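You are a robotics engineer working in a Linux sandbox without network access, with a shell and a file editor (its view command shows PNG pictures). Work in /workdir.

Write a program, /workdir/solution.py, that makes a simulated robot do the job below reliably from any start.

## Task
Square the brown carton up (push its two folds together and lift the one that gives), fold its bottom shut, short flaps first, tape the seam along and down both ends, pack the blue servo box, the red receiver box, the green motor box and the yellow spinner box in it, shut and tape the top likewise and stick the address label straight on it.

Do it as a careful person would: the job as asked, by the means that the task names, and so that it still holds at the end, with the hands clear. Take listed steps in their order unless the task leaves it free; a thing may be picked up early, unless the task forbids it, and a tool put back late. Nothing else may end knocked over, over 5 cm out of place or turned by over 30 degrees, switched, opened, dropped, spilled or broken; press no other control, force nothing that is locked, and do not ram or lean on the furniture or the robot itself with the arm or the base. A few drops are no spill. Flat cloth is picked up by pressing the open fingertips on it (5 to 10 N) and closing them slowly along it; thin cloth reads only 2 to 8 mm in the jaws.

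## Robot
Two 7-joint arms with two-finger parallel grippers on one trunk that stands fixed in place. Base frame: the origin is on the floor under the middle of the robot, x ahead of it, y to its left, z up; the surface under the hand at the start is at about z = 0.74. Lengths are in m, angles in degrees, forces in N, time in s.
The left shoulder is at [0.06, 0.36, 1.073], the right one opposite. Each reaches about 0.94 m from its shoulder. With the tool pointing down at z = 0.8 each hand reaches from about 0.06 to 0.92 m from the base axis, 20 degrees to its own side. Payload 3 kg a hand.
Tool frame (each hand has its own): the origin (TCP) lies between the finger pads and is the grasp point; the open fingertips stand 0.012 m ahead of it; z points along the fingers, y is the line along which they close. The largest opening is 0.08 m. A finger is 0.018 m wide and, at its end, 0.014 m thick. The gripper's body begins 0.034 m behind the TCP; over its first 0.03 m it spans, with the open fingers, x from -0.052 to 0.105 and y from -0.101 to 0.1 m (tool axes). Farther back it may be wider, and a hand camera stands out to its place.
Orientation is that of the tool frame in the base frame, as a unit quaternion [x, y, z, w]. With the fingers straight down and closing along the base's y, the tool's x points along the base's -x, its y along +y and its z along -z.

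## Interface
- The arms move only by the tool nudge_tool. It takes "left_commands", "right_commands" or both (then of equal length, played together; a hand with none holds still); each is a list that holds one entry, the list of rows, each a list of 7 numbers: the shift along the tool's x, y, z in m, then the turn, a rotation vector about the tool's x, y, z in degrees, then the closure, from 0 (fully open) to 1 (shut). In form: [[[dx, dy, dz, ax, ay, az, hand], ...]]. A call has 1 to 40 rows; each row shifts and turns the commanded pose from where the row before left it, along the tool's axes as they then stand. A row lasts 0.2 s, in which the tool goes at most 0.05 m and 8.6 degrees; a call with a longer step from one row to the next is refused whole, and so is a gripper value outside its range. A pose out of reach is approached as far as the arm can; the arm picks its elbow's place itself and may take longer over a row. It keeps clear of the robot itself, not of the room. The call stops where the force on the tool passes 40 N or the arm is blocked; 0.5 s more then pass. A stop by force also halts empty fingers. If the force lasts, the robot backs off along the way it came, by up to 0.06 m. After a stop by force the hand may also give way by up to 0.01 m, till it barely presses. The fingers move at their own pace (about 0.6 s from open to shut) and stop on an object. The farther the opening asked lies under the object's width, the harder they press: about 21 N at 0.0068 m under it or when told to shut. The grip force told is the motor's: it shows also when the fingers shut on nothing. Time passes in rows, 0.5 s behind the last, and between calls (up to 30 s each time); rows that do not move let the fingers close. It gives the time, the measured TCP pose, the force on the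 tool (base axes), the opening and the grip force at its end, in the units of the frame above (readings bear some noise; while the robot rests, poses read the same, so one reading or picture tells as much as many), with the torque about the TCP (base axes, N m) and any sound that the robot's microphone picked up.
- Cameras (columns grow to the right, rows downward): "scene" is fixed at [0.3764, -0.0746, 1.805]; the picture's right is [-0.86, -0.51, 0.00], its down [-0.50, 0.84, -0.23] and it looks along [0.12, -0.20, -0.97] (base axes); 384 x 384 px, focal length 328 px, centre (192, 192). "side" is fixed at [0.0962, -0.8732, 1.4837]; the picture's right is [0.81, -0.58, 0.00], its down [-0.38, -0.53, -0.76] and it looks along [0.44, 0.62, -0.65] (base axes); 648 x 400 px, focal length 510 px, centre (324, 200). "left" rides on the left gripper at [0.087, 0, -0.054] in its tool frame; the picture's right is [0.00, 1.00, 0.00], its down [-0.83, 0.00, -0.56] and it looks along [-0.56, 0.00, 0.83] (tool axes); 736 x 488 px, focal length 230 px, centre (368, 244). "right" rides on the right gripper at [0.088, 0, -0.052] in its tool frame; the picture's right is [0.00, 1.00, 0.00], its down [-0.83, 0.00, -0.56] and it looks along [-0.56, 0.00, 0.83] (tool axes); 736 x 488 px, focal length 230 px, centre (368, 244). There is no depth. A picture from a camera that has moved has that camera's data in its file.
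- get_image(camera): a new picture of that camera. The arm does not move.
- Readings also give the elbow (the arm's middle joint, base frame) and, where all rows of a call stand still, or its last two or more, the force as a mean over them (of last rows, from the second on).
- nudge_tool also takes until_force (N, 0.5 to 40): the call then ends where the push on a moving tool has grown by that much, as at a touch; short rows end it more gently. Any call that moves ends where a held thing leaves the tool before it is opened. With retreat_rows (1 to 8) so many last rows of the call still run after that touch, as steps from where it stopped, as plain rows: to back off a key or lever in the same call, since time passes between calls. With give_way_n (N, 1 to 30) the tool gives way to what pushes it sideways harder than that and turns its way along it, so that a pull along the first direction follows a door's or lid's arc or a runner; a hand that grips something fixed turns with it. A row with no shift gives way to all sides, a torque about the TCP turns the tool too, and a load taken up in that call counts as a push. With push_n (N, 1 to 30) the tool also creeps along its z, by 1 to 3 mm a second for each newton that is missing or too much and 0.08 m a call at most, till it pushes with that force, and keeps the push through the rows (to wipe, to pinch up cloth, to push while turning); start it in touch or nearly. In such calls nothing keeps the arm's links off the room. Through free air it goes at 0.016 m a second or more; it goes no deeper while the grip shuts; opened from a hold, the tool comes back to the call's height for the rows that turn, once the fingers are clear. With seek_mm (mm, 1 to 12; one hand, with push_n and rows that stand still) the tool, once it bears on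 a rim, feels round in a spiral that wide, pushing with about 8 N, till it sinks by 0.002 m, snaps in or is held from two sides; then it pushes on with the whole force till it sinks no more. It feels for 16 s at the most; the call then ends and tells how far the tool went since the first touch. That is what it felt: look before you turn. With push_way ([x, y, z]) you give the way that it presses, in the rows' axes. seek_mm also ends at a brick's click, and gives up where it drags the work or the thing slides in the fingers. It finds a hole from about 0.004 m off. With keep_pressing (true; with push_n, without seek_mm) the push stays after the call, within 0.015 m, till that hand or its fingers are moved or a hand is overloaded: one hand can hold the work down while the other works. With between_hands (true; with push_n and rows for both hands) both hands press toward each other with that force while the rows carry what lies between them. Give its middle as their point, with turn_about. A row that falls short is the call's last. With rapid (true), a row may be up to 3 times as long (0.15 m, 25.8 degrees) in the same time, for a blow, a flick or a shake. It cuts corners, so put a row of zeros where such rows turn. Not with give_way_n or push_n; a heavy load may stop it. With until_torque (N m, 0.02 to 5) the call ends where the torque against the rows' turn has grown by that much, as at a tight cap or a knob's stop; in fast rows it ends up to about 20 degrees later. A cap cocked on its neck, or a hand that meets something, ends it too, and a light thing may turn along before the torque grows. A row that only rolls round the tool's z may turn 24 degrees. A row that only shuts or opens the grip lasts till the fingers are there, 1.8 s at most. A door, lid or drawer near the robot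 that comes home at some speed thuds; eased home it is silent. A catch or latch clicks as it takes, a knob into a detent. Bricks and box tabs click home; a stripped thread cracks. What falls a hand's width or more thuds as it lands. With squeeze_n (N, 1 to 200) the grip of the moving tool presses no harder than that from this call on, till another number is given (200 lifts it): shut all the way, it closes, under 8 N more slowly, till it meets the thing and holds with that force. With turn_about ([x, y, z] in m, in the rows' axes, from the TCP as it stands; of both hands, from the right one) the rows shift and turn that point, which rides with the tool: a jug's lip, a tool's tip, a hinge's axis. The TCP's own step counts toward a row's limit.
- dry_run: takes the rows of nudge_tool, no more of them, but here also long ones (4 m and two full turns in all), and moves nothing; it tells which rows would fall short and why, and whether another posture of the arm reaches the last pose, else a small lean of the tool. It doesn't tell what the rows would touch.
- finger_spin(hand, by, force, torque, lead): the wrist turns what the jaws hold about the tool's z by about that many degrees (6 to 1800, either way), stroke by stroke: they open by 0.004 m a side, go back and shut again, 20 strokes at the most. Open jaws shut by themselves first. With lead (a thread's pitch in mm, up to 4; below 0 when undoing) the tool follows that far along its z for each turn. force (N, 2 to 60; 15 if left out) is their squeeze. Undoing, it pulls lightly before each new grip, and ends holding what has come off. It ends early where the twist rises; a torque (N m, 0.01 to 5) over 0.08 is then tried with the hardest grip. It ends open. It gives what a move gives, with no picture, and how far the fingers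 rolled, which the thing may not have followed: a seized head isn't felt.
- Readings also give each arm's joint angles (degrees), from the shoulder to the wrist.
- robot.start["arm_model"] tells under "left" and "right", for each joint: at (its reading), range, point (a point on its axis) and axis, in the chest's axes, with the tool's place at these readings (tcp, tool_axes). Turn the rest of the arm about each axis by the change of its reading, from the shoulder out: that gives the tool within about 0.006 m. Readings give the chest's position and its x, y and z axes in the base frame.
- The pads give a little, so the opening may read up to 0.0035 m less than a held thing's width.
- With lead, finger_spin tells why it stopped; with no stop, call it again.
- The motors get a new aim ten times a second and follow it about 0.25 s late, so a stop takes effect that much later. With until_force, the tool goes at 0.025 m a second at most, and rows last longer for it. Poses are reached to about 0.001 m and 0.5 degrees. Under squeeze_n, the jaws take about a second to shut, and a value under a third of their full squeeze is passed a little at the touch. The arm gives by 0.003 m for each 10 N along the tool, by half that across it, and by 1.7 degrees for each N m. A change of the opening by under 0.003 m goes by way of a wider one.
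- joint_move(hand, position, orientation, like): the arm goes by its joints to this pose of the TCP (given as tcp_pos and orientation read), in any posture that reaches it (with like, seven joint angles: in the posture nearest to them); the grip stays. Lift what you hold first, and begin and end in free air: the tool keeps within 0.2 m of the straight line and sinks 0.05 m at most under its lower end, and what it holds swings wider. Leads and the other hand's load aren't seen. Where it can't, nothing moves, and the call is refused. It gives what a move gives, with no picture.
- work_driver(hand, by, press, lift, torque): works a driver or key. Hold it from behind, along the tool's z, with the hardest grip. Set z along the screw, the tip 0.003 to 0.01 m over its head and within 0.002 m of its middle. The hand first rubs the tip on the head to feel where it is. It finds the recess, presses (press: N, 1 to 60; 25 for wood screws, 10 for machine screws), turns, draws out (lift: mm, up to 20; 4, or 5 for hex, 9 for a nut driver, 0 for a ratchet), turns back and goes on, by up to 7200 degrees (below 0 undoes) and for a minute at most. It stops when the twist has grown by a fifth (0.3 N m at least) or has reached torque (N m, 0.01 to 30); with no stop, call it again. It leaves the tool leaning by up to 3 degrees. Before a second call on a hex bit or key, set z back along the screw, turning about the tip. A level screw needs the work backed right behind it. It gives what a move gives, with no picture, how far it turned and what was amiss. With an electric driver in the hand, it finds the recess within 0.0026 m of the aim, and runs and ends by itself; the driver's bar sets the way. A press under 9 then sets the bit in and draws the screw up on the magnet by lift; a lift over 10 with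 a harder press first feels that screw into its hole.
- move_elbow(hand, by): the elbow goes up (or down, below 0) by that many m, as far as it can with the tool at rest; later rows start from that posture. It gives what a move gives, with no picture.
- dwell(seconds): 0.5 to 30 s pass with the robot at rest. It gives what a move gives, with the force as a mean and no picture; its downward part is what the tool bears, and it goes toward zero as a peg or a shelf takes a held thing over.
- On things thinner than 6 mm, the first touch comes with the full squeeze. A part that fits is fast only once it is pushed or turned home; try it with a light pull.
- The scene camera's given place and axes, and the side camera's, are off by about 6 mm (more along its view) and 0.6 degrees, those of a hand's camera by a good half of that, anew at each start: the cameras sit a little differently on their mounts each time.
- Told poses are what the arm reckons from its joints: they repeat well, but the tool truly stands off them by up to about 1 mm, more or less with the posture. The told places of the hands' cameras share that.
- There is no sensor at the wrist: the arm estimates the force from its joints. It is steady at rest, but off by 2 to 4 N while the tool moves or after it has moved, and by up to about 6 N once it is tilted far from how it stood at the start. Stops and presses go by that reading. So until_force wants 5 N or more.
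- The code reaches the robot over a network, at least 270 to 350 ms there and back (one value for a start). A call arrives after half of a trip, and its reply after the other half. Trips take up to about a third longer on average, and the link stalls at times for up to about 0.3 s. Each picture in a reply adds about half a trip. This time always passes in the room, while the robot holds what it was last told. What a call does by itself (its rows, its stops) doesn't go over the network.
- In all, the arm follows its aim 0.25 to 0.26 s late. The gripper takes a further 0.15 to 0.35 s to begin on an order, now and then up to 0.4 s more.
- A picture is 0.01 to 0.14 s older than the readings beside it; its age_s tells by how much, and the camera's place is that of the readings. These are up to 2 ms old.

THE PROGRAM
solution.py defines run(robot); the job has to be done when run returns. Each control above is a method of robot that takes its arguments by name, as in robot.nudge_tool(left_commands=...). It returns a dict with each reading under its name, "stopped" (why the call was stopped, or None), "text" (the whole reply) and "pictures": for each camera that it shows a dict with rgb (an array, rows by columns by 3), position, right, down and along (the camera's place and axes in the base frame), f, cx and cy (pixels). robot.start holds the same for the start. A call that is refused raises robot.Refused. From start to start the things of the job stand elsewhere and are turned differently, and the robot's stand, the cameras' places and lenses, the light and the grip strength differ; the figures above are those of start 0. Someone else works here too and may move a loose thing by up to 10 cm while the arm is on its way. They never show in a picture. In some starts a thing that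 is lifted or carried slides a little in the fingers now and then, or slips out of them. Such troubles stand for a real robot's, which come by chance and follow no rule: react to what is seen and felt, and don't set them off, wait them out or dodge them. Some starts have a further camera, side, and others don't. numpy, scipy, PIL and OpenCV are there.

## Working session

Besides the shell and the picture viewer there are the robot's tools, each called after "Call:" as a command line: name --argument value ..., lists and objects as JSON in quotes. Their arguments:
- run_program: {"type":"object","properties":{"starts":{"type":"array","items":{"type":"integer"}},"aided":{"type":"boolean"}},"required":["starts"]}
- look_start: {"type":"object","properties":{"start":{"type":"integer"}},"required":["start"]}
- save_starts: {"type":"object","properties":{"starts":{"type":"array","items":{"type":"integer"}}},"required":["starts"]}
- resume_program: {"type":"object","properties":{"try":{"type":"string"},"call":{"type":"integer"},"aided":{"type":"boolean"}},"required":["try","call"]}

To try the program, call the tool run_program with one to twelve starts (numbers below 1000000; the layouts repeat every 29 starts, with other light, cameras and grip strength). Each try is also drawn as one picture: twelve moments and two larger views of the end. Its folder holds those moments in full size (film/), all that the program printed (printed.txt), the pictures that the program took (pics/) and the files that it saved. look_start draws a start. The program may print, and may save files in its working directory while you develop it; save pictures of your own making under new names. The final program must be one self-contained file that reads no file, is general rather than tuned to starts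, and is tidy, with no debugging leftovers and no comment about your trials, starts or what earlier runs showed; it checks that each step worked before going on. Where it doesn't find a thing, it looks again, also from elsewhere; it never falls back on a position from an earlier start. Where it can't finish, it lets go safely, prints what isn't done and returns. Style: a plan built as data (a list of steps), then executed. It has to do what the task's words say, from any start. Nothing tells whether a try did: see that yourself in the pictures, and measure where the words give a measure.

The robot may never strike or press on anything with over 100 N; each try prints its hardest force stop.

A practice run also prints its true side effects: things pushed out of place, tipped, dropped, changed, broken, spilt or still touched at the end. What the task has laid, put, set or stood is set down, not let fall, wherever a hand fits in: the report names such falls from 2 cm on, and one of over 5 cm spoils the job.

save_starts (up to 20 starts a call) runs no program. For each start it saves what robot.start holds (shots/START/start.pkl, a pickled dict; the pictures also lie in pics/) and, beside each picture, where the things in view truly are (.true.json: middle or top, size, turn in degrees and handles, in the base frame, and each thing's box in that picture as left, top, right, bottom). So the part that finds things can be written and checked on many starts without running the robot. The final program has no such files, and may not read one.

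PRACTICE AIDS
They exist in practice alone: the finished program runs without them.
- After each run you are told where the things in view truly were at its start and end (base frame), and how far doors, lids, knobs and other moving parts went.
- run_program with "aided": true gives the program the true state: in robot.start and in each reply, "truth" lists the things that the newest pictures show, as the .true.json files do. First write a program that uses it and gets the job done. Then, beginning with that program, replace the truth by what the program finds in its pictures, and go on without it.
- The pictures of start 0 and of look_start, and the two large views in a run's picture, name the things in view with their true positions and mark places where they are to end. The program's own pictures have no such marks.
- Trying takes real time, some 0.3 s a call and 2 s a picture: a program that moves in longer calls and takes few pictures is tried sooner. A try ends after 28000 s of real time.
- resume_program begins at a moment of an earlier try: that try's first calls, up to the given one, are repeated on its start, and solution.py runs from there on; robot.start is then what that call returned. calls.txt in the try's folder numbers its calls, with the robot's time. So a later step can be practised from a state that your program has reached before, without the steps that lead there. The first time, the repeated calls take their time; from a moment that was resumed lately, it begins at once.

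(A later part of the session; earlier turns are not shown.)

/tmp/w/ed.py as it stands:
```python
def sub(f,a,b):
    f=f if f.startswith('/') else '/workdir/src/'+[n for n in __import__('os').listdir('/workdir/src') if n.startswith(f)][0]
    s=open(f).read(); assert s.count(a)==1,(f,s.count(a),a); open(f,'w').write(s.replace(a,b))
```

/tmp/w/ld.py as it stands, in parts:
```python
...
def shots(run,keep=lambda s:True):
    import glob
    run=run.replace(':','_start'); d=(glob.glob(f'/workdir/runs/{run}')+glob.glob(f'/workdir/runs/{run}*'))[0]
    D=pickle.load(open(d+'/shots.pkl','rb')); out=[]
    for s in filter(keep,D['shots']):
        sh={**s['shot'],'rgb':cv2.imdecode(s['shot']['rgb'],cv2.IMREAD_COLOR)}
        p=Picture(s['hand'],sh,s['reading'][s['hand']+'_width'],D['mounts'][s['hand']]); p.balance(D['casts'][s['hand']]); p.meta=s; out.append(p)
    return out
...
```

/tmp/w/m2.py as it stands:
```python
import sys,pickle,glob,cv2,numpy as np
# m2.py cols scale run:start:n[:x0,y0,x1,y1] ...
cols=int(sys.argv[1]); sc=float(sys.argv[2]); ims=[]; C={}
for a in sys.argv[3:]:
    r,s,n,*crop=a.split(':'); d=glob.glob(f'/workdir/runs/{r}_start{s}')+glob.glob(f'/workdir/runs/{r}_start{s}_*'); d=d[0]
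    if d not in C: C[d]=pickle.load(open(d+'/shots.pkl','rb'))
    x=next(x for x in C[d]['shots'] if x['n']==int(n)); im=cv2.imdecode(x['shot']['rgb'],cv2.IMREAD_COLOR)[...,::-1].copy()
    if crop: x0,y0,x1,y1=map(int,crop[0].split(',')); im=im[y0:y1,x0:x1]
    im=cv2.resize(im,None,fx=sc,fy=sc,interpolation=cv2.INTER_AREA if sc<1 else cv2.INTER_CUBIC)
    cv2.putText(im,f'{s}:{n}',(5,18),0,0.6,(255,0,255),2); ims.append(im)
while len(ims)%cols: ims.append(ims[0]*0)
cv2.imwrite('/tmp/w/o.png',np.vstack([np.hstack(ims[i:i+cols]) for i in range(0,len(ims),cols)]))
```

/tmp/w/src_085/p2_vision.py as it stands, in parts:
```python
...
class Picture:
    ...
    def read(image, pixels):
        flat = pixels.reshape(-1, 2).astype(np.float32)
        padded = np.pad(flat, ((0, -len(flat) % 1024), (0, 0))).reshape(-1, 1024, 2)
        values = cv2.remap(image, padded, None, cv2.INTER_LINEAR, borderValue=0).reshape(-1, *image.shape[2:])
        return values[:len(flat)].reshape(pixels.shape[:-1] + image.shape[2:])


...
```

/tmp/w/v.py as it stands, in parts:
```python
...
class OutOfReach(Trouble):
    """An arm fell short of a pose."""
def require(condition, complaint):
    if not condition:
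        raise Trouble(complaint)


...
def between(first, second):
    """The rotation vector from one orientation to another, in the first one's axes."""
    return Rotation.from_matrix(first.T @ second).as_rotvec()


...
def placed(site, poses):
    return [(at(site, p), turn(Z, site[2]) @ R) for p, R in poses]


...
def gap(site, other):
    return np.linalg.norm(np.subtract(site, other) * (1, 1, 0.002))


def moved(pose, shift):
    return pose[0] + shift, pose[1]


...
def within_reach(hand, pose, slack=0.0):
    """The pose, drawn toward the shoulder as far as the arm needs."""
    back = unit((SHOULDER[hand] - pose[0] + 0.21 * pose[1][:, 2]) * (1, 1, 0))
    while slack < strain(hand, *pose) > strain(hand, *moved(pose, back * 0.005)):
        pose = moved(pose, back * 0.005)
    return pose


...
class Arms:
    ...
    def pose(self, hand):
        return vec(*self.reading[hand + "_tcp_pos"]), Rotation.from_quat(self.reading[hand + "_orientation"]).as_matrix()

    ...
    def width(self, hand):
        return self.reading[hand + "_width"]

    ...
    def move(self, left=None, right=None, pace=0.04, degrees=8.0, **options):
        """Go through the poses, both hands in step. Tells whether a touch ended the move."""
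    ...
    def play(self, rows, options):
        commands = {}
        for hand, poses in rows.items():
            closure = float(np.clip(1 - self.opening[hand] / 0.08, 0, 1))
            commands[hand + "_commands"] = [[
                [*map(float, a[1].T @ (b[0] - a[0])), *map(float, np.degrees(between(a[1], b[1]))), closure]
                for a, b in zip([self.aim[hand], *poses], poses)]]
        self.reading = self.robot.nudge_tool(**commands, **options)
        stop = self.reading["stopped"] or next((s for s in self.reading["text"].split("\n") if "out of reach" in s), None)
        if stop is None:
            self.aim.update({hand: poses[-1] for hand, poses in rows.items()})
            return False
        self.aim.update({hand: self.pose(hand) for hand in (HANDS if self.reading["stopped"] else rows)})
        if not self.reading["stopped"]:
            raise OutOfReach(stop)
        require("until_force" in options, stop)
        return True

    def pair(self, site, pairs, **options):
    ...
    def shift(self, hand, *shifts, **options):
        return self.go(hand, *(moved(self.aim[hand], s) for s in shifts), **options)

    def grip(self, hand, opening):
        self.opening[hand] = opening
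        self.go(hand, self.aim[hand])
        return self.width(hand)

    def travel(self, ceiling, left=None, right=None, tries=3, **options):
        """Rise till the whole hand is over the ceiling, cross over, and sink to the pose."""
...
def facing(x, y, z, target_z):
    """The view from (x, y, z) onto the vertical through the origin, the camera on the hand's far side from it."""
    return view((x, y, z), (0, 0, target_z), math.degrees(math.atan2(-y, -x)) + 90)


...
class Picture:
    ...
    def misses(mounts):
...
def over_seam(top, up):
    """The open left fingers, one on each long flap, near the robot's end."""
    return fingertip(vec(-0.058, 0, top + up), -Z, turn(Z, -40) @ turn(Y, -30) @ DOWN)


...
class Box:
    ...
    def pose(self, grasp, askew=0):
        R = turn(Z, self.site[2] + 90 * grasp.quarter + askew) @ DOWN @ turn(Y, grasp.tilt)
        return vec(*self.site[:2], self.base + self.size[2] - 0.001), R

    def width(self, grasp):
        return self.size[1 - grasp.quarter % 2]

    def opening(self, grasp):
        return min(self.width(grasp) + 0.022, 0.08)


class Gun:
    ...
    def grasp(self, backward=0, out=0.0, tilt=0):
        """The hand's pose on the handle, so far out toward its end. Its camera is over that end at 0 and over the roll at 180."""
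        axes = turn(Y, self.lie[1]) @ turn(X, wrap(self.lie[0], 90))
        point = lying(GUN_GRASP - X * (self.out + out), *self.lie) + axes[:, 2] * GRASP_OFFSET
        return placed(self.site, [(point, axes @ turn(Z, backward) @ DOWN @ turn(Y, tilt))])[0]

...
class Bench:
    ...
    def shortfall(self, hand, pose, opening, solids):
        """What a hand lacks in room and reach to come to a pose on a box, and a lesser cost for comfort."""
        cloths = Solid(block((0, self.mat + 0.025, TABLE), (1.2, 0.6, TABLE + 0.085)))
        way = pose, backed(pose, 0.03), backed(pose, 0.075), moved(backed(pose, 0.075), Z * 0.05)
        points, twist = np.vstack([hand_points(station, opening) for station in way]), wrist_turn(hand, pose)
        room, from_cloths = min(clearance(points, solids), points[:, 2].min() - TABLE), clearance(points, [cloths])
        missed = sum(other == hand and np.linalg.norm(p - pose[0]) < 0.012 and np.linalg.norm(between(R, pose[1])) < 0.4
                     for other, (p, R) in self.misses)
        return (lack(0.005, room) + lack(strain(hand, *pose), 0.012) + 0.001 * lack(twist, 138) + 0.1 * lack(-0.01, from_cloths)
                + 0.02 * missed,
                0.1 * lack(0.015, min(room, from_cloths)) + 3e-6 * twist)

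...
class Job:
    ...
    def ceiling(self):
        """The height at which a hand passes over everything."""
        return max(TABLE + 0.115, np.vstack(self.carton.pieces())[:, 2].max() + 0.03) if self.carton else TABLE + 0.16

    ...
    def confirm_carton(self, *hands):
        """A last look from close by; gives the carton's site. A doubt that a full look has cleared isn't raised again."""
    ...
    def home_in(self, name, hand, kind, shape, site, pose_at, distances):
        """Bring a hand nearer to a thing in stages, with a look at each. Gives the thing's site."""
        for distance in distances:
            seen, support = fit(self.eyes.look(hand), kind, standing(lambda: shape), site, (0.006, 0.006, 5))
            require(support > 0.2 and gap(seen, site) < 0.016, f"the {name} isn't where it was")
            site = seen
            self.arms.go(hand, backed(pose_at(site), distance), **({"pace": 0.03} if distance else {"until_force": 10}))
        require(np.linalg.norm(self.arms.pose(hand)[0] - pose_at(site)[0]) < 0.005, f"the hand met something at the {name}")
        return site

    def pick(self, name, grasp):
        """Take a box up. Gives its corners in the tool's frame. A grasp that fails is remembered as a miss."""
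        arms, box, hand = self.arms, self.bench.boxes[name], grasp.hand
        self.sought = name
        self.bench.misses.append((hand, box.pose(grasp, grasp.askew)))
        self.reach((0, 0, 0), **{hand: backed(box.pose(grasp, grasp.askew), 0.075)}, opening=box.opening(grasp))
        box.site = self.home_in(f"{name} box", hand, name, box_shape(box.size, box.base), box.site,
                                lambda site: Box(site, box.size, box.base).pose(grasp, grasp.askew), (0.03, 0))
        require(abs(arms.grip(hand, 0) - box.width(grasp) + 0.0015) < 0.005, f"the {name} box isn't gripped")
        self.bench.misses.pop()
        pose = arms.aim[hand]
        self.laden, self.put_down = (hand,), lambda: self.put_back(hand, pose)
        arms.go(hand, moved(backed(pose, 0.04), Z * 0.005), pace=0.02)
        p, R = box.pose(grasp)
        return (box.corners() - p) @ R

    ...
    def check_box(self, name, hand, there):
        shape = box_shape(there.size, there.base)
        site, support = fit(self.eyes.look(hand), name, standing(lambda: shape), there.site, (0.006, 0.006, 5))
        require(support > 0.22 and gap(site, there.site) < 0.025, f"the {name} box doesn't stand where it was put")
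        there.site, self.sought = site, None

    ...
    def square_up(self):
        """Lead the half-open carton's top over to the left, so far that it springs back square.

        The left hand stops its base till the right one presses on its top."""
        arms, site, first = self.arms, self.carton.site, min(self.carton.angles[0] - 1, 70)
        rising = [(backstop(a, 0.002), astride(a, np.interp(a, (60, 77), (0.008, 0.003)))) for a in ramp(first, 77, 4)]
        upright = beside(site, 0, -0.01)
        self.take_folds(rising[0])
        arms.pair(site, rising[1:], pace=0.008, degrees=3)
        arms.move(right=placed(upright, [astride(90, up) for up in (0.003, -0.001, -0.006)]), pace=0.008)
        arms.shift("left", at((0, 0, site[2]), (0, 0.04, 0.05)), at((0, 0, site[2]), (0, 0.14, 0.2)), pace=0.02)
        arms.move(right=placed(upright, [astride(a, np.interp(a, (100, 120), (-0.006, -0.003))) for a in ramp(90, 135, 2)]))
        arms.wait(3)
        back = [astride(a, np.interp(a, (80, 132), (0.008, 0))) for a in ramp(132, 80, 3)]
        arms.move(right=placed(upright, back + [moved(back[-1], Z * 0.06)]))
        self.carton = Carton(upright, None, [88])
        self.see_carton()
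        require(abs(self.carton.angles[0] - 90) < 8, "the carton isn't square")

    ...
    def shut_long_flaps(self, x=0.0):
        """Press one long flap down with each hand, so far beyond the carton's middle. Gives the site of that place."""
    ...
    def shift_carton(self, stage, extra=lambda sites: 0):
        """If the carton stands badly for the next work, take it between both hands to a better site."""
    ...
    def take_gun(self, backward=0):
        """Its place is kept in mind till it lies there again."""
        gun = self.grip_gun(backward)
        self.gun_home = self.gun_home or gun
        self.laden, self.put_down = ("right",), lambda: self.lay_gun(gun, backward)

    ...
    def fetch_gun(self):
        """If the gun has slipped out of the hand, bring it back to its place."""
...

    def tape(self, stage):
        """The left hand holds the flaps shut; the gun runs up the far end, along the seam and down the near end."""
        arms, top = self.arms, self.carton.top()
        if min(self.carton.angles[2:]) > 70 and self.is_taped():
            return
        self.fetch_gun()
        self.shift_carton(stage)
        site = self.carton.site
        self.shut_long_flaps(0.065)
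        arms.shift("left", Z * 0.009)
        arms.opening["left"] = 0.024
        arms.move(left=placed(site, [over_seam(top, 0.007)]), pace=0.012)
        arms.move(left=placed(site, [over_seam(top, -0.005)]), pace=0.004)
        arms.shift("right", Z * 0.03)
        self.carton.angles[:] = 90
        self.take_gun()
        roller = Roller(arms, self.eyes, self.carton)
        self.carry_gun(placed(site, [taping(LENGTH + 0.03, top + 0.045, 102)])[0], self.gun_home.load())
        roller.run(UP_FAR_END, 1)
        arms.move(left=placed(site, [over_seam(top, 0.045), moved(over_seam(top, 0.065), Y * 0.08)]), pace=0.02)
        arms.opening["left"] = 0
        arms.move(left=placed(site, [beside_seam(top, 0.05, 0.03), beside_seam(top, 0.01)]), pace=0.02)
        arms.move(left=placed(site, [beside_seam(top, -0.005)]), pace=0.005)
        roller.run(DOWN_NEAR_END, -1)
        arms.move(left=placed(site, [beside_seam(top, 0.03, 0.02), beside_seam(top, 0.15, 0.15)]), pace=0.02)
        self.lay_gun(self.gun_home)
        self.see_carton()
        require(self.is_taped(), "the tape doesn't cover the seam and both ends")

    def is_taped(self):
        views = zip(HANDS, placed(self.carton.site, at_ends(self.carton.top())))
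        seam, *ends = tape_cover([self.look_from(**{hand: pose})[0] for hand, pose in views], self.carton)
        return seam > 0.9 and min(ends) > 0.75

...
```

```bash
cd /workdir; cat src/p2*.py; cat dev/build.py
```

```text
# ---------------------------------------------------------------- seeing

CAMERA_AT, CAMERA_AXES = vec(0.087, 0, -0.053), frame(vec(-0.561, 0, 0.828), Y)


def view(eye, target, azimuth):
    """The hand's pose that aims its camera at the target, the picture's right along the azimuth."""
    R = frame(vec(*target) - eye, vec(cos(azimuth), sin(azimuth), 0)) @ CAMERA_AXES.T
    return vec(*eye) - R @ CAMERA_AT, R


def facing(x, y, z, target_z):
    """The view from (x, y, z) onto the vertical through the origin, the camera on the hand's far side from it."""
    return view((x, y, z), (0, 0, target_z), math.degrees(math.atan2(-y, -x)) + 90)


def rise(values, low, high):
    return np.clip((values - low) / (high - low), 0, 1)


def log_colours(rgb):
    red, green, blue = np.moveaxis(np.log(rgb + 4), -1, 0)
    return np.stack([red - green, green - blue, (red + green + blue) / 3], -1)


def brown(a, b):
    return (0.53 * a + 0.85 * b) * rise(np.abs(0.85 * a - 0.53 * b), 0.3, 0.15)


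def unprinted(image):
    return cv2.morphologyEx(np.ascontiguousarray(image), cv2.MORPH_CLOSE, np.ones((7, 7)))


# How much a colour (red-green, green-blue, light; relative to the table) looks like each thing.
TONES = {
    "card": lambda a, b, light: rise(brown(a, b), 0.07, 0.35) * rise(brown(a, b), 0.8, 0.6),
    "brown": lambda a, b, light: 0.53 * a + 0.85 * b,
    "table": lambda a, b, light: rise(np.abs(brown(a, b) - 0.15), 0.07, 0.13) * rise(light, -0.8, -0.45),
    "blue": lambda a, b, light: rise(np.minimum(-b, 0.1 - a), 0.05, 0.35),
    "red": lambda a, b, light: rise(a - np.abs(b - 0.12), 0.1, 0.6),
    "green": lambda a, b, light: rise(np.minimum(-a, b + 0.1), 0.05, 0.32),
    "yellow": lambda a, b, light: rise(np.minimum(b - 1.4 * a, b + 2 * a - 0.3), 0.08, 0.4),
    "gun": lambda a, b, light: rise(a + 0.2 * b, 0.27, 0.5),
    "dark": lambda a, b, light: rise(light, -0.25, -0.8) * rise(np.hypot(a, b), 0.3, 0.18),
    "paper": lambda a, b, light: unprinted(rise(light, -0.6, 0.3) * rise(np.hypot(a, b), 0.32, 0.1)),
    "light": lambda a, b, light: light,
    "mat": lambda a, b, light: -a,
}


class Picture:
    """What a hand's camera saw, and from where."""

    def __init__(self, hand, shot, opening, mount):
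        self.hand, self.rgb = hand, np.asarray(shot["rgb"], np.float32)
        self.told = vec(*shot["position"]), np.column_stack([shot["right"], shot["down"], shot["along"]])
        self.focal, self.centre = shot["f"], vec(shot["cx"], shot["cy"]) - 0.5
        self.colour, self.tones = None, {}
        self.correct(mount)
        self.free = np.ones(self.rgb.shape[:2], np.uint8)
        fingers = [[(x, side * (opening / 2 + out), z) for x, outs, z in ((0.011, (-0.003, 0.02), 0.015), (0.015, (0, 0.032), -0.034))
                    for out in outs] + [(-0.011, side * (opening / 2 - 0.003), 0.015)] for side in (-1, 1)]
        for part in fingers + [block((-0.05, -0.12, -0.06), (0.034, 0.12, -0.034))]:
            corners = self.told[0] + (np.array(part) - CAMERA_AT) @ CAMERA_AXES @ self.told[1].T
            cv2.fillConvexPoly(self.free, cv2.convexHull(self.project(corners).astype(np.int32)), 0)

    def correct(self, mount):
        """Apply the camera's offset and turn on its mount, both in its own axes."""
        self.eye, self.axes = self.told[0] + self.told[1] @ mount[:3], self.told[1] @ spin(mount[3:])

    def hide(self, pieces):
        """Leave out what these pieces cover."""
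        self.free &= 1 - cv2.dilate(silhouette(self, pieces), np.ones((7, 7)))

    def project(self, points):
        local = (points - self.eye) @ self.axes
        return np.clip(self.centre + self.focal * local[..., :2] / np.maximum(local[..., 2:], 0.005), -5000, 5000)

    def rays(self, pixels):
        rays = np.concatenate([(pixels - self.centre) / self.focal, np.ones(pixels.shape[:-1] + (1,))], -1) @ self.axes.T
        return rays / np.linalg.norm(rays, axis=-1, keepdims=True)

    def table_colours(self):
        """Log colours of the pixels that look at the middle of the table, as (red-green, green-blue, light)."""
        pixels = self.project(plane(np.arange(0.45, 0.8, 0.006), np.arange(-0.8, 0.0, 0.006), TABLE))
        return log_colours(self.read(self.rgb, pixels)[self.read(self.free, pixels) > 0])

    def balance(self, cast):
        """Take all colours relative to the table's."""
        seen = self.table_colours()
        grey = seen[np.abs(seen[:, :2] - cast).max(axis=1) < 0.05, 2]
        light = np.percentile(grey, 65) if len(grey) > 30 else math.log(180)
        self.colour = log_colours(cv2.GaussianBlur(self.rgb, (0, 0), 0.6)) - np.float32([*cast, light])

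    def tone(self, kind):
        if kind not in self.tones:
            self.tones[kind] = np.ascontiguousarray(TONES[kind](*np.moveaxis(self.colour, -1, 0)), np.float32)
        return self.tones[kind]

    @staticmethod
    def read(image, pixels):
        flat = pixels.reshape(-1, 2).astype(np.float32)
        padded = np.pad(flat, ((0, -len(flat) % 1024), (0, 0))).reshape(-1, 1024, 2)
        values = cv2.remap(image, padded, None, cv2.INTER_LINEAR, borderValue=0).reshape(-1, *image.shape[2:])
        return values[:len(flat)].reshape(pixels.shape[:-1] + image.shape[2:])


def plane(xs, ys, z):
    return np.stack(np.broadcast_arrays(xs[:, None], ys[None, :], z), -1)


def match_features(pictures):
    """Pixels that show the same spot in two pictures: (first, second, its pixels, the other's)."""
    pitch, low, sift = 0.001, vec(0.25, -1.0), cv2.SIFT_create(2500, contrastThreshold=0.02)
    grid, features = plane(np.arange(low[0], 1.1, pitch), np.arange(low[1], 0.45, pitch), TABLE + 0.03), []
    for picture in pictures:
        pixels = picture.project(grid)
        grey = picture.read(picture.rgb.mean(axis=2), pixels).astype(np.uint8)
        usable = (picture.read(picture.free, pixels) > 0) & (np.linalg.norm(grid - picture.eye, axis=-1) < 0.6)
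        keys, codes = sift.detectAndCompute(grey, cv2.erode(usable.astype(np.uint8), np.ones((13, 13))))
        spots = np.array([(low[0] + key.pt[1] * pitch, low[1] + key.pt[0] * pitch, TABLE + 0.03) for key in keys])
        features.append((picture.project(spots), codes) if len(keys) > 1 else None)
    matches = []
    for i, j in itertools.combinations(range(len(pictures)), 2):
        if features[i] and features[j]:
            good = [(a.queryIdx, a.trainIdx) for a, b in cv2.BFMatcher().knnMatch(features[i][1], features[j][1], k=2)
                    if a.distance < 0.75 * b.distance]
            if good:
                first, second = np.array(good).T
                matches.append((pictures[i], pictures[j], features[i][0][first], features[j][0][second]))
    return matches


def calibrate(pictures):
    """How each camera sits on its mount: so that the rays to the same spots meet."""
    matches = match_features(pictures)
    spread = np.tile(vec(0.003, 0.003, 0.003, 0.006, 0.006, 0.006), 2)

    def misses(mounts):
        for picture in pictures:
            picture.correct(mounts.reshape(2, 6)[HANDS.index(picture.hand)])
        gaps = [np.zeros(0)]
        for first, second, here, there in matches:
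            across = np.cross(first.rays(here), second.rays(there))
            gaps.append(across @ (second.eye - first.eye) / np.linalg.norm(across, axis=1))
        return np.concatenate(gaps)

    mounts = np.zeros(12)
    for tolerance in (0.005, 0.002, 0.001, 0.0006):
        near = np.abs(misses(mounts)) < 3 * tolerance
        mounts = least_squares(lambda m: np.concatenate([misses(m)[near] / tolerance, m / spread]),
                               mounts, x_scale=spread, loss="soft_l1").x
    return dict(zip(HANDS, mounts.reshape(2, 6)))


def table_cast(pictures):
    """The grey table's colour in these pictures of one camera."""
    seen = np.vstack([picture.table_colours() for picture in pictures])
    seen = seen[(np.abs(seen[:, :2]).max(axis=1) < 0.25) & (seen[:, 2] > np.percentile(seen[:, 2], 40)), :2]
    cast = np.median(seen, axis=0)
    return np.median(seen[np.abs(seen - cast).max(axis=1) < 0.06], axis=0)


def sample(pictures, kind, points, doubt=0.0):
    """The mean tone that the pictures show at the points."""
    total, count = 0.25 * doubt, doubt + 1e-6
    for picture in pictures:
        pixels = picture.project(points)
        seen = picture.read(picture.free, pixels)
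        total, count = total + seen * picture.read(picture.tone(kind), pixels), count + seen
    return total / count


def table_edges(pictures):
    """The x of the table's front edge and the y where the green mat with the cloths begins."""
    xs, ys = np.arange(0.2, 0.6, 0.002), np.arange(-0.2, 0.3, 0.002)
    table = sample(pictures, "table", plane(xs, np.arange(-0.7, -0.1, 0.01), TABLE))
    front = xs[4 + np.argmax(np.median(table[8:] - table[:-8], axis=1))]
    green = sample(pictures, "mat", plane(np.arange(front + 0.03, front + 0.4, 0.01), ys, TABLE))
    return front, ys[4 + np.argmax(np.median(green[:, 8:] - green[:, :-8], axis=0))]


def leaflet_foot(pictures):
    """The x at which the leaning leaflet stands: there the pictures agree on its drawings."""
    sheet = plane(np.arange(0.01, 0.13, 0.003), np.arange(-0.7, -0.25, 0.003), 0.0) @ turn(Y, -60).T + Z * TABLE

    def agreement(x):
        total, own = 0, 0
        for picture in pictures:
            pixels = picture.project(sheet + X * x)
            light = picture.read(picture.tone("light"), pixels)
            detail = np.clip(light - cv2.blur(light, (7, 7)), -0.2, 0.2)
            detail *= cv2.erode(picture.read(picture.free, pixels), np.ones((7, 7)))
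            total, own = total + detail, own + detail ** 2
        return np.mean(total ** 2 - own)

    return max(np.arange(0.7, 1.05, 0.004), key=agreement)


# Shapes: each is a list of convex pieces, given by their corners in the frame of the thing's site.

def box_shape(size, base):
    return [block((-size[0] / 2, -size[1] / 2, base), (size[0] / 2, size[1] / 2, base + size[2]))]


def tube_shape(angle):
    """The carton lying on a long wall, about that wall's middle, its short walls raised to the angle."""
    top = (0.15 * sin(angle) + 0.005) * Z - 0.15 * cos(angle) * Y
    bases = [block((-x, -y, TABLE), (x, y, TABLE))[::2]
             for x, y in ((HEIGHT, 0.105 + 0.0035 * sin(angle)), (TUBE, 0.102 + 0.0055 * sin(angle)))]
    return [np.vstack([base, base + top]) for base in bases]


def upright_shape(middle, near, far, right, left, skew=0.0):
    """The standing carton with its four upper flaps at these angles, and its short walls askew."""
    shear = np.array([X, turn(Z, skew) @ Y, Z])
    pieces = [block((-LENGTH - CARD, -WIDTH - CARD, TABLE), (LENGTH + CARD, WIDTH + CARD, middle + HEIGHT)) @ shear]
    for inward, angle in ((X, near), (-X, far), (Y, right), (-Y, left)):
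        half, rise_by, span, yaw = (LENGTH, SHORT_HINGE, WIDTH, skew) if inward[0] else (WIDTH, HEIGHT, LENGTH, 0)
        axes = np.array([Z * cos(angle) + inward * sin(angle), np.cross(Z, inward), Z * sin(angle) - inward * cos(angle)])
        flap = block((0, 0.003 - span, -0.0015), (FLAP, span - 0.003, 0.0015))
        pieces.append(flap @ axes @ turn(Z, -yaw) + Z * (middle + rise_by) - inward * half @ shear)
    return pieces


def lying(points, roll, pitch, z):
    """Points of the gun's own frame in that of its site."""
    return points @ (turn(Y, pitch) @ turn(X, roll)).T + Z * z


def gun_shape(*lie):
    roll = np.vstack([ring(ROLL, z, 20) for z in (-0.023, 0.023)]) + GUN_ROLL
    return [lying(piece, *lie) for piece in (roll, block(*GUN_HANDLE))]


def feeder_shape():
    return [block(*FEEDER)]


def label_shape(z):
    x, y = LABEL[0] / 2 + 0.0007, LABEL[1] / 2 + 0.0007
    return [block((-x, -y, z), (x, y, z))[::2]]


def standing(shape):
    """A model that takes a site, followed by the shape's own parameters."""
    return lambda values: [at(values[:3], piece) for piece in shape(*values[3:])]


def silhouette(picture, pieces):
    mask = np.zeros(picture.free.shape, np.uint8)
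    for piece in pieces:
        cv2.fillConvexPoly(mask, cv2.convexHull(np.round(picture.project(piece) * 16).astype(np.int32)), 1, shift=4)
    return mask


def overlap(pictures, kind, pieces):
    """Grows with each pixel of the right tone that the pieces cover, and falls with each other one."""
    masks = [silhouette(picture, pieces) & picture.free for picture in pictures]
    return sum((cv2.mean(picture.tone(kind), mask)[0] - 0.5) * cv2.countNonZero(mask) for picture, mask in zip(pictures, masks))


def outline(picture, pieces, reach):
    """Points of the pieces' outline: their weights over the corners, their normals, and how far out the tone ends."""
    corners, spots, first = picture.project(np.vstack(pieces)), [], 0
    for piece in pieces:
        hull = first + cv2.convexHull(corners[first:first + len(piece)].astype(np.float32), returnPoints=False)[:, 0]
        for a, b in zip(hull, np.roll(hull, -1)):
            count = min(int(np.linalg.norm(corners[b] - corners[a]) / 4 + 0.3), 60)
            spots += [(a, b, (k + 0.5) / count) for k in range(count)]
        first += len(piece)
    a, b, share = np.array(spots or [(0, 1, 0.5)]).T
    weights = np.eye(len(corners))[a.astype(int)] * (1 - share[:, None]) + np.eye(len(corners))[b.astype(int)] * share[:, None]
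    points, along = weights @ corners, corners[b.astype(int)] - corners[a.astype(int)]
    normals = along[:, ::-1] * (1, -1) / (np.linalg.norm(along, axis=1, keepdims=True) + 1e-9)
    keep = picture.read(silhouette(picture, pieces), points + 3 * normals) == 0
    for offset in (-reach - 2, reach + 2):
        keep &= picture.read(picture.free, points + offset * normals) > 0
    return weights[keep], normals[keep], points[keep]


def tone_edges(picture, kind, points, normals, reach):
    """How far along each normal the tone falls off, and whether it does so clearly."""
    offsets = np.arange(-reach - 1.5, reach + 1.6, 0.5)
    tone = picture.read(picture.tone(kind), points[:, None] + offsets[:, None] * normals[:, None])
    fall, offsets = tone[:, :-6] - tone[:, 6:], offsets[3:-3]
    peak = np.argmax(fall * (1 - 0.4 * np.abs(offsets) / reach), axis=1)
    near = np.maximum(fall, 0) ** 2 * (np.abs(offsets - offsets[peak, None]) <= 2)
    return near @ offsets / (near.sum(axis=1) + 1e-9), fall[np.arange(len(fall)), peak] > 0.22


def fit(pictures, kind, model, guess, spread, reaches=(12, 8, 5, 4, 3, 3)):
    """Move a model till its outline lies on the tone's edges. Gives its parameters and the share that agrees."""
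    values, spread, support = vec(*guess), vec(*spread), 0.0
    for reach in reaches:
        pieces = model(values)
        shapes = np.array([np.vstack(pieces)] + [np.vstack(model(values + 0.01 * step)) for step in np.diag(spread)])
        slopes, gaps, clear = [np.zeros((0, len(values)))], [np.zeros(0)], [np.zeros(0, bool)]
        for picture in pictures:
            weights, normals, points = outline(picture, pieces, reach)
            if len(points):
                outward = np.sum(weights @ picture.project(shapes) * normals, axis=-1)
                slopes.append((outward[1:] - outward[0]).T / 0.01)
                for found, more in zip((gaps, clear), tone_edges(picture, kind, points, normals, reach)):
                    found.append(more)
        slopes, gaps, clear = np.vstack(slopes), np.concatenate(gaps), np.concatenate(clear)
        step = np.zeros(len(values))
        for _ in range(6):
            trust = slopes.T * clear / (1 + ((gaps - slopes @ step) / (0.3 * reach)) ** 2) ** 2
            step = np.linalg.solve(trust @ slopes + 9 * np.eye(len(values)), trust @ gaps - 9 * (values - guess) / spread)
        values = values + step * spread
        support = np.sum(clear & (np.abs(gaps - slopes @ step) < 1.6)) / max(len(gaps), 20)
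    return values, support


def search(pictures, kind, pieces, yaws, region, count=1):
    """The likeliest sites of a shape within a region (x from, x to, y from, y to)."""
    pitch, border = 0.005, 66
    xs, ys = (np.arange(low - border * pitch, high + border * pitch, pitch) for low, high in (region[:2], region[2:]))
    points = np.vstack([piece.mean(axis=0) + k * (piece - piece.mean(axis=0)) for piece in pieces for k in (0.92, 0.6)]
                       + [piece.mean(axis=0) + 0.92 * ((a + b) / 2 - piece.mean(axis=0))
                          for piece in pieces if len(piece) <= 8 for a, b in itertools.combinations(piece, 2)])
    levels = np.round(points[:, 2], 2)
    maps = {z: sample(pictures, kind, plane(xs, ys, z), doubt=0.5) for z in set(levels)}
    scores = np.zeros((len(yaws), len(xs) - 2 * border, len(ys) - 2 * border))
    for score, yaw in zip(scores, yaws):
        for (i, j), z in zip(np.round((points @ turn(Z, yaw).T)[:, :2] / pitch).astype(int) + border, levels):
            score += maps[z][i:i + score.shape[0], j:j + score.shape[1]]
    sites = []
    for _ in range(count):
        k, i, j = np.unravel_index(np.argmax(scores), scores.shape)
        sites.append(vec(xs[i + border], ys[j + border], yaws[k]))
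        scores[:, max(i - 8, 0):i + 9, max(j - 8, 0):j + 9] = 0
    return sites
#!/usr/bin/env python3
"""build.py final | build.py [key=value ...]"""
import sys, glob, json, py_compile, re
src = ''.join(open(f).read() for f in sorted(glob.glob('/workdir/src/p*.py')))
open('/tmp/w/v.py', 'w').write(src)
if sys.argv[1:] != ['final']:
    conf = {k: (int(v) if v.isdigit() else v) for k, v in (a.split('=') for a in sys.argv[1:])}
    src += open('/workdir/dev/wrap.py').read().replace('@CONF@', json.dumps(conf))
    if 'resume' in conf:
        for r in conf['resume'].split(','): print(r, [l.strip() for l in open(f"/workdir/runs/{r}/log.txt") if l.startswith(f"==== {conf.get('state', conf['step'])} ")][:1])
open('/workdir/solution.py', 'w').write(src); py_compile.compile('/workdir/solution.py', doraise=True)
```

```bash
cd /workdir; grep -rhoE ".{0,100}out of reach.{0,160}" runs/07[0-9]_*/log.txt runs/08*/log.txt | sed -E 's/^[^A-Za-z]*//' | sort | uniq -c | sort -rn | head -20; cat dev/wrap.py | head -150
```

```text
      1 q17,43,46,81,163,-33,-60 |R 524,-437,981 F0,-2,-1 w80.1 q-124,-52,88,122,67,108,-26 <left hand out of reach, approached as far as the arm can: row 8 (row 8: joint 5, 6 at its end (1 is at the shoulder); short by 0.001 m and 3.0 degrees)>
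      1 q16,42,47,82,162,-33,-62 |R 526,-436,987 F-1,-0,-2 w80.1 q-122,-50,87,122,65,105,-39 <left hand out of reach, approached as far as the arm can: row 2 (row 2: joint 5, 6 at its end (1 is at the shoulder); short by 0.002 m and 5.0 degrees)>
      1 q16,42,46,82,163,-32,-61 |R 525,-436,985 F-1,-1,-0 w80.1 q-122,-51,88,122,66,106,-32 <left hand out of reach, approached as far as the arm can: row 2 (row 2: joint 5, 6 at its end (1 is at the shoulder); short by 0.002 m and 5.0 degrees)>
      1 nudge draw_off:1961 t945 |L 463,-165,997 F0,-1,-1 w79.8 q15,41,47,83,162,-33,-62 <left hand out of reach, approached as far as the arm can: row 1 (row 1: joint 5, 6 at its end (1 is at the shoulder); short by 0.016 m and 0.0 degrees)>
      1 nudge draw_off:1960 t942 |L 463,-166,995 F-3,-2,-1 w79.8 q15,41,47,83,162,-33,-62 <left hand out of reach, approached as far as the arm can: row 2 (row 2: joint 5, 6 at its end (1 is at the shoulder); short by 0.008 m and 0.0 degrees)>
      1 ge bend_short_flaps:1758 t1292 |R 415,-316,904 F-4,-1,2 w0.0 q-63,-41,74,159,63,55,-129 <right hand out of reach, approached as far as the arm can: row 20 (row 20: the arm would meet the other arm; short by 0.005 m and 0.0 degrees)> ## Ft=-92 Lt=25 
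      1 TROUBLE OutOfReach('right hand out of reach, approached as far as the arm can: row 20 (row 20: the arm would meet the other arm; short by 0.005 m and 0.0 degr
      1 TROUBLE OutOfReach('left hand out of reach, approached as far as the arm can: row 2 (row 2: joint 5, 6 at its end (1 is at the shoulder); short by 0.002 m and


# ================================================================ development wrapper
import pickle, sys, os, time, json
CONF = json.loads('@CONF@')
LOG = open('log.txt', 'w', buffering=1)
def log(*a): print(*a, file=LOG)
def mm(v, k=1000, d=0): return ",".join(f"{x*k:.{d}f}" for x in v)
def thing(T, name): return next((t for t in T or [] if t['name'] == name), None)

SEEN = {}
def brief(T):
    out = ''
    for s, key in brief_all(T):
        if SEEN.get(key) != s.replace('-0 ', '0 '): out += s
        SEEN[key] = s.replace('-0 ', '0 ')
    return out

def brief_all(T):
    for t in sorted(T or [], key=lambda t: t['name']):
        n = t['name']; s = ''
        if n == 'brown carton': s += f"C[{mm(t['centre'])} y{t['yaw']:.0f} t{t['tilt']}] "
        elif n.startswith('brown carton') and 'now' in t:
            w = n.split()[2:]; s += w[0][0].upper() + w[1][0] + f"={t['now']:.0f} "
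        elif 'centre' in t and (n.endswith(' box') or 'gun' in n or 'label' in n):
            s += f"{'gun' if 'gun' in n else n[:3]}[{mm(t['centre'])} y{t.get('yaw', 0):.0f} t{t.get('tilt')}] "
        yield s, n

class Spy:
    def __init__(self, robot):
        self.robot, self.start, self.Refused, self.n, self.truth, self.last = robot, robot.start, robot.Refused, 0, robot.start.get('truth'), robot.start
        self.shots, self.peak = [], 0
    def __getattr__(self, name):
        def call(**k):
            self.n += 1
            r = getattr(self.robot, name)(**k)
            self.truth = r.get('truth', self.truth)
            who = next((f.f_code.co_name + ':' + str(f.f_lineno) for f in frames() if isinstance(f.f_locals.get('self'), Job) and f.f_code.co_name not in ('reach', 'carry', 'look_from', 'park', 'lay')), '')
            s = f"[{self.n}] {name[:5]} {who}"
            if name == 'get_image':
                self.shots.append(dict(n=self.n, hand=k['camera'], shot=r['pictures'][k['camera']], who=who, truth=r.get('truth'), reading={a: b for a, b in self.last.items() if a not in ('pictures', 'truth', 'arm_model', 'text')}))
            elif 'clock' in r:
                self.last = r
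                s += f" t{r['clock']:.0f}"
                for h in HANDS:
                    if name != 'nudge_tool' or h + '_commands' in k:
                        s += f" |{h[0].upper()} {mm(r[h+'_tcp_pos'])} F{mm(r[h+'_contact_force'],1)} w{r[h+'_width']*1000:.1f} q{mm(r[h+'_joint angles'],1)}"
                    self.peak = max(self.peak, np.linalg.norm(r[h + '_contact_force']))
                if r['stopped']: s += ' STOP ' + str(r['stopped'])
                s += ''.join(' <' + l + '>' for l in r['text'].split('\n') if 'heard' in l or 'out of reach' in l)
            t = brief(r.get('truth'))
            if t or name != 'get_image': log(s + (' ## ' + t if t else ''))
            return r
        return call

def frames():
    f = sys._getframe(1)
    while f: yield f; f = f.f_back

def true_carton(T, like):
    f = thing(T, 'brown carton')
    if not f: return None
    if like.middle is None:
        w = thing(T, 'brown carton left wall') or thing(T, 'brown carton right wall')
        b = thing(T, 'brown carton back wall')
        angle = w['now'] if w and 'left' in w['name'] else 180 - b['now'] if b else like.angles[0]
        return Carton((*f['centre'][:2], wrap(f['yaw'] + 90)), None, [angle])
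    other = thing(T, 'brown carton back wall') or thing(T, 'brown carton inside')
    if not other: return None
    a = turn(Z, f['yaw']) @ Y
    c = (vec(*f['centre']) + other['centre']) / 2 if 'centre' in other else vec(*f['centre']) + a * np.sign(a @ (vec(*other['top']) - f['centre'])) * WIDTH
    site = vec(c[0], c[1], like.site[2] + wrap(f['yaw'] - like.site[2], 180))
    angles = like.angles.copy()
    for t in T:
        if t['name'].startswith('brown carton') and t['name'].endswith('flap') and t['pivot'][2] > c[2]:
            d = turn(Z, site[2]).T @ (vec(*t['pivot']) - c)
            angles[int(d[0] > 0) if abs(d[0]) > abs(d[1]) else 2 + int(d[1] > 0)] = t['now']
    return Carton(site, like.middle, angles)

def pack_obj(o):
    if isinstance(o, (Carton, Box, Gun, Feeder, Bench)): return ('@', type(o).__name__, {k: pack_obj(v) for k, v in vars(o).items()})
    return {k: pack_obj(v) for k, v in o.items()} if isinstance(o, dict) else o
def unpack_obj(o):
    if isinstance(o, tuple) and len(o) == 3 and isinstance(o[0], str) and o[0] == '@':
        x = object.__new__(globals()[o[1]]); vars(x).update({k: unpack_obj(v) for k, v in o[2].items()}); return x
    return {k: unpack_obj(v) for k, v in o.items()} if isinstance(o, dict) else o

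def dump_state(job):
    return dict(n=job.arms.robot.n, opening=job.arms.opening, aim=job.arms.aim, mounts=job.eyes.mounts, casts=job.eyes.casts,
                job=pack_obj({k: v for k, v in vars(job).items() if k not in ('arms', 'eyes', 'stages', 'put_down', 'crease_heights')}))

def load_state(job, S):
    job.arms.robot.n = S['n']; job.arms.opening, job.arms.aim = S['opening'], S['aim']
    job.eyes.mounts, job.eyes.casts = S['mounts'], S['casts']
    if 'job' in S:
        vars(job).update(unpack_obj(S['job'])); vars(job.bench).setdefault('misses', []); g = job.bench.gun; job.bench.gun = g if hasattr(g, 'lie') else Gun(g.site); return
    job.carton = Carton(**S['carton']); b = S['bench']
    job.bench = Bench(b['front'], b['mat'], b['leaflet']); job.bench.gun = Gun(b['gun']); job.bench.feeder = Feeder(b['feeder'])
    job.bench.boxes = {k: Box(**v) for k, v in b['boxes'].items()}; job.sites = S['rest']['sites']
    job.packed = {k: Box((0, 0, 0), BOXES[k]) for k in S['rest']['packed']}

_see, _stock, _seek, _fit, _cover, _attempt = Job.see_carton, Job.take_stock, Carton.seek, fit, tape_cover, attempt
def fit(*a, **k):
    v, q = _fit(*a, **k); f = sys._getframe(1)
    if f.f_code.co_name == 'slide_of': log(f"   SLIDE {a[1]} {mm(v[:2],1000,1)} {v[2]:.1f} q{q:.2f}")
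    elif isinstance(f.f_locals.get('self'), Job) or sys._getframe(2).f_code.co_name in ('confirm_carton', 'take_label', 'press_label'):
        log(f"   FIT {a[1]} {mm(v[:2])} {v[2]:.1f} q{q:.2f} d {mm(v[:2]-a[3][:2])} {v[2]-a[3][2]:.1f}")
    return v, q
def seek(self, *a, **k):
    c, q = _seek(self, *a, **k); seek.q = q; return c, q
def tape_cover(*a):
    r = _cover(*a); log('   TAPE', np.round(r, 2)); return r
def see(job):
    spy, belief = job.arms.robot, pickle.loads(pickle.dumps(vars(job.carton)))
    try: return _see(job)
    finally:
        c = job.carton; t = true_carton(spy.truth, c)
        spy.shots[-1]['belief'] = belief; spy.shots[-1]['true'] = t and dict(vars(t))
        s = f"   SEE {mm(c.site[:2])} y{c.site[2]:.1f} a{mm(c.angles,1)} sk{c.skew:.0f} q{getattr(seek, 'q', 0):.2f}"
        if t:
            e = c.site - t.site; s += f" err {mm(e[:2],1000,1)} y{e[2]:.1f} true {mm(t.angles,1)}" + (' BAD' if np.abs(e * (1, 1, 0.0015)).max() > 0.0035 else '')
        log(s)
def stock(job):
    _stock(job); b = job.bench; f = lambda v: f"{mm(v[:2])},{v[2]:.0f}"
    log(f"   STOCK front {b.front:.3f} mat {b.mat:.3f} leaflet {b.leaflet:.3f} carton {f(job.carton.site)} gun {f(b.gun.site)} {np.round(b.gun.lie,3)} feeder {f(b.feeder.site)}",
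        *(f"{k}{'*' * (k in job.packed)} {f(v.site)} h{v.size[2]*1000:.0f} z{v.base*1000:.0f}" for k, v in {**b.boxes, **job.packed}.items()))
Job.see_carton, Job.take_stock, Carton.seek = see, stock, seek
PLAN[0] = PLAN[0]._replace(action=stock)
ATTEMPTS = CONF.get('attempts', ATTEMPTS)
_run, _Job = run, Job

def run(robot):
    global attempt, Job, PLAN
    spy = Spy(robot); job = _Job(spy); first = CONF.get('step', 0); names = [s.name for s in PLAN]
    if CONF.get('resume'):
        states = [pickle.load(open(f"/workdir/runs/{r}/state{CONF.get('state', first)}.pkl", 'rb')) for r in CONF['resume'].split(',')]
        load_state(job, min(states, key=lambda S: sum(np.linalg.norm(S['aim'][h][0] - job.arms.pose(h)[0]) for h in HANDS)))
    PLAN = [s._replace(back=min(s.back, i)) for i, s in enumerate(PLAN[first:CONF.get('last', 99) + 1])]
    def attempt(robot, name, action, *arguments):
        index = names.index(name) if name in names else 99
        if index < 99 and not os.path.exists(f'state{index}.pkl'): pickle.dump(dump_state(job), open(f'state{index}.pkl', 'wb'))
        log(f"==== {index} {name} after call {spy.n} cpu {time.process_time():.0f}"); spy.peak = 0
        def logged(*a):
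            try: action(*a)
            except Exception as e: log('   TROUBLE', repr(e)[:150]); raise
        ok = _attempt(robot, name, logged, *arguments)
        log(f"   peak {spy.peak:.0f}", {k: np.round(v, 3).tolist() for k, v in job.sites.items()} if index == 1 else '')
        return ok
    _Job.__new__ = lambda *a: job; _Job.__init__ = lambda *a: None
    try: _run(spy)
```

```bash
cd /tmp/w; cat > /tmp/w/e2.py <<'EOF'
from ed import sub
sub('p1', '''        if not self.reading["stopped"]:
            raise OutOfReach(stop)
        require("until_force" in options, stop)
        return True
''', '''        if self.reading["stopped"]:
            require("until_force" in options, stop)
        elif not all(near(self.aim[hand], poses[-1], 0.006, 5) for hand, poses in rows.items()):
            raise OutOfReach(stop)
        return bool(self.reading["stopped"])
''')
sub('p1', '''def moved(pose, shift):''', '''def near(pose, other, distance, degrees):
    return math.dist(pose[0], other[0]) < distance and np.linalg.norm(between(pose[1], other[1])) < math.radians(degrees)


def moved(pose, shift):''')
sub('p4', '''        missed = sum(other == hand and np.linalg.norm(p - pose[0]) < 0.012 and np.linalg.norm(between(R, pose[1])) < 0.4
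                     for other, (p, R) in self.misses)
''', '''        missed = sum(other == hand and near(tried, pose, 0.012, 23) for other, tried in self.misses)
''')
sub('p2', '''        near = np.abs(misses(mounts)) < 3 * tolerance
        mounts = least_squares(lambda m: np.concatenate([misses(m)[near] / tolerance, m / spread]),''', '''        close = np.abs(misses(mounts)) < 3 * tolerance
        mounts = least_squares(lambda m: np.concatenate([misses(m)[close] / tolerance, m / spread]),''')
sub('p2', '''    near = np.maximum(fall, 0) ** 2 * (np.abs(offsets - offsets[peak, None]) <= 2)
    return near @ offsets / (near.sum(axis=1) + 1e-9), fall''', '''    weights = np.maximum(fall, 0) ** 2 * (np.abs(offsets - offsets[peak, None]) <= 2)
    return weights @ offsets / (weights.sum(axis=1) + 1e-9), fall''')
sub('p6', '''        require(np.linalg.norm(self.arms.pose(hand)[0] - pose_at(site)[0]) < 0.005, f"the hand met something at the {name}")''',
 '''        require(near(self.arms.pose(hand), pose_at(site), 0.005, 6), f"the hand met something at the {name}")''')
sub('p6', '''        require(abs(arms.grip(hand, 0) - box.width(grasp) + 0.0015) < 0.005, f"the {name} box isn't gripped")''',
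 '''        require(-0.0065 < arms.grip(hand, 0) - box.width(grasp) < 0.0035 + 0.0004 * abs(grasp.askew), f"the {name} box isn't gripped")''')
sub('p6', '''gap(site, there.site) < 0.025, f"the {name} box doesn't stand''', '''gap(site, there.site) < 0.035, f"the {name} box doesn't stand''')
sub('p6', '''        require(abs(self.carton.angles[0] - 90) < 8, "the carton isn't square")''', '''        require(abs(self.carton.angles[0] - 90) < 6, "the carton isn't square")''')
sub('p6', '''    def tape(self, stage):
        """The left hand holds the flaps shut; the gun runs up the far end, along the seam and down the near end."""
        arms, top = self.arms, self.carton.top()
        if min(self.carton.angles[2:]) > 70 and self.is_taped():
            return
        self.fetch_gun()
        self.shift_carton(stage)
        site = self.carton.site
        self.shut_long_flaps(0.065)
        arms.shift("left", Z * 0.009)
        arms.opening["left"] = 0.024
        arms.move(left=placed(site, [over_seam(top, 0.007)]), pace=0.012)
        arms.move(left=placed(site, [over_seam(top, -0.005)]), pace=0.004)
        arms.shift("right", Z * 0.03)
        self.carton.angles[:] = 90
        self.take_gun()
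''', '''    def hold_shut(self):
        """Shut the long flaps and leave the left hand on them. Gives the carton's site, which that may have changed."""
        arms, site, top = self.arms, self.carton.site, self.carton.top()
        self.shut_long_flaps(0.065)
        arms.shift("left", Z * 0.009)
        arms.opening["left"] = 0.024
        arms.move(left=placed(site, [over_seam(top, 0.007)]), pace=0.012)
        arms.move(left=placed(site, [over_seam(top, -0.005)]), pace=0.004)
        arms.shift("right", Z * 0.03)
        self.carton.angles[:], arms.opening["right"] = 90, 0.08
        arms.travel(self.ceiling(), right=within_reach("right", placed(site, [facing(0.05, -0.22, top + 0.2, top - 0.04)])[0]))
        seen = self.confirm_carton("right")
        self.carton.site = seen if gap(seen, site) > 0.004 else site
        return self.carton.site

    def tape(self, stage):
        """The left hand holds the flaps shut; the gun runs up the far end, along the seam and down the near end."""
        arms, top = self.arms, self.carton.top()
        if min(self.carton.angles[2:]) > 70 and self.is_taped():
            return
        self.fetch_gun()
        self.shift_carton(stage)
        site = self.hold_shut()
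        self.take_gun()
''')
EOF
python e2.py; cd /workdir; grep -n "near\b" src/*.py | grep -v '"""' | head -20; python dev/build.py attempts=7; python -m pyflakes /tmp/w/v.py 2>/dev/null | head
```

```text
src/p1_base.py:130:def near(pose, other, distance, degrees):
src/p1_base.py:296:        elif not all(near(self.aim[hand], poses[-1], 0.006, 5) for hand, poses in rows.items()):
src/p2_vision.py:215:def upright_shape(middle, near, far, right, left, skew=0.0):
src/p2_vision.py:219:    for inward, angle in ((X, near), (-X, far), (Y, right), (-Y, left)):
src/p4_bench.py:232:        missed = sum(other == hand and near(tried, pose, 0.012, 23) for other, tried in self.misses)
src/p6_job.py:189:        require(near(self.arms.pose(hand), pose_at(site), 0.005, 6), f"the hand met something at the {name}")
```

```bash
cd /workdir; sed -i 's/def near(pose, other/def agree(pose, other/; s/all(near(self.aim/all(agree(self.aim/' src/p1_base.py; sed -i 's/and near(tried/and agree(tried/' src/p4_bench.py; sed -i 's/require(near(self/require(agree(self/' src/p6_job.py; tail -12 dev/wrap.py; cat /tmp/w/ld.py; ls runs | tail -30; du -sh runs/074_start31 runs/074_start31/*| head -40; df -h /workdir; free -m; nproc
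```

```text
            try: action(*a)
            except Exception as e: log('   TROUBLE', repr(e)[:150]); raise
        ok = _attempt(robot, name, logged, *arguments)
        log(f"   peak {spy.peak:.0f}", {k: np.round(v, 3).tolist() for k, v in job.sites.items()} if index == 1 else '')
        return ok
    _Job.__new__ = lambda *a: job; _Job.__init__ = lambda *a: None
    try: _run(spy)
    finally:
        pickle.dump(dump_state(job), open(f'state{first + len(PLAN)}.pkl', 'wb'))
        for s in spy.shots:
            ok, png = cv2.imencode('.png', np.asarray(s['shot']['rgb'], np.uint8), [cv2.IMWRITE_PNG_COMPRESSION, 1]); s['shot'] = {**s['shot'], 'rgb': png}
        pickle.dump(dict(shots=spy.shots, mounts=job.eyes.mounts, casts=job.eyes.casts), open('shots.pkl', 'wb'))
from v import *
import pickle,time,sys,os
sys.path.insert(0,'/workdir/dev')
from lay import truth
np.set_printoptions(precision=3,suppress=True,linewidth=160)
GUN={0:(0.632,-0.641,7),4:(0.608,-0.72,32),25:(0.704,-0.701,-2),27:(0.566,-0.613,-5)}
FLAT={4:dict(centre=(0.534,-0.374),yaw=-77)}
def err(a,b,per=360): return np.r_[(a[:2]-b[:2])*1000,wrap(a[2]-b[2],per)]
def load(s):
    S=pickle.load(open(f'/workdir/runs/048_start{s}/survey.pkl','rb'))
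    P=[Picture(o['hand'],o['shot'],0.08,np.zeros(6)) for o in S]
    f=f'm{s}.pkl'
    if not os.path.exists(f): pickle.dump(calibrate(P),open(f,'wb'))
    m=pickle.load(open(f,'rb')); P=[Picture(o['hand'],o['shot'],0.08,m[o['hand']]) for o in S]
    for h in HANDS:
        Q=[p for p in P if p.hand==h]
        for p in Q: p.correct(m[h])
        c=table_cast(Q)
        for p in Q: p.balance(c)
    return P,truth(s)
def draw(p,models,free=True):
    im=p.rgb.astype(np.uint8).copy()
    if free: im[(p.free-cv2.erode(p.free,np.ones((3,3))))>0]=(0,255,255)
    for m in models:
        _,_,pts=outline(p,m,3)
        for u,v in pts: im[int(round(v)),int(round(u))]=(255,0,255)
    return im
def shots(run,keep=lambda s:True):
    import glob
    run=run.replace(':','_start'); d=(glob.glob(f'/workdir/runs/{run}')+glob.glob(f'/workdir/runs/{run}*'))[0]
    D=pickle.load(open(d+'/shots.pkl','rb')); out=[]
    for s in filter(keep,D['shots']):
        sh={**s['shot'],'rgb':cv2.imdecode(s['shot']['rgb'],cv2.IMREAD_COLOR)}
        p=Picture(s['hand'],sh,s['reading'][s['hand']+'_width'],D['mounts'][s['hand']]); p.balance(D['casts'][s['hand']]); p.meta=s; out.append(p)
    return out
def thing(T,name): return next((t for t in T or [] if t['name'].startswith(name)),None)
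070_start27
071_start27
072_start25
073_start25
074_start30
074_start31
074_start34
074_start40
074_start44
074_start52
074_start55
074_start56
075_start34
076_start52
077_start34
078_start52
079_start30
080_start34
081_start52
082_start30
082_start31
082_start33
082_start34
082_start44
082_start52
082_start55
082_start56
083_start31
084_start31
085_start31
343M	runs/074_start31
Filesystem      Size  Used Avail Use% Mounted on
/dev/vda        252G  6.4G   75G   8% /
               total        used        free      shared  buff/cache   available
Mem:            3984         354        3606          13         254        3629
Swap:              0           0           0
2
```

```bash
cd /tmp/w; python - <<'EOF'
s=open('m2.py').read()
s=s.replace("im=cv2.imdecode(x['shot']['rgb'],cv2.IMREAD_COLOR)","raw=x['shot']['rgb']; raw=np.fromfile(d+'/shots.bin',np.uint8,raw[1],offset=raw[0]) if isinstance(raw,tuple) else raw; im=cv2.imdecode(raw,cv2.IMREAD_COLOR)")
open('m2.py','w').write(s)
EOF
```

```text
(no output)
```

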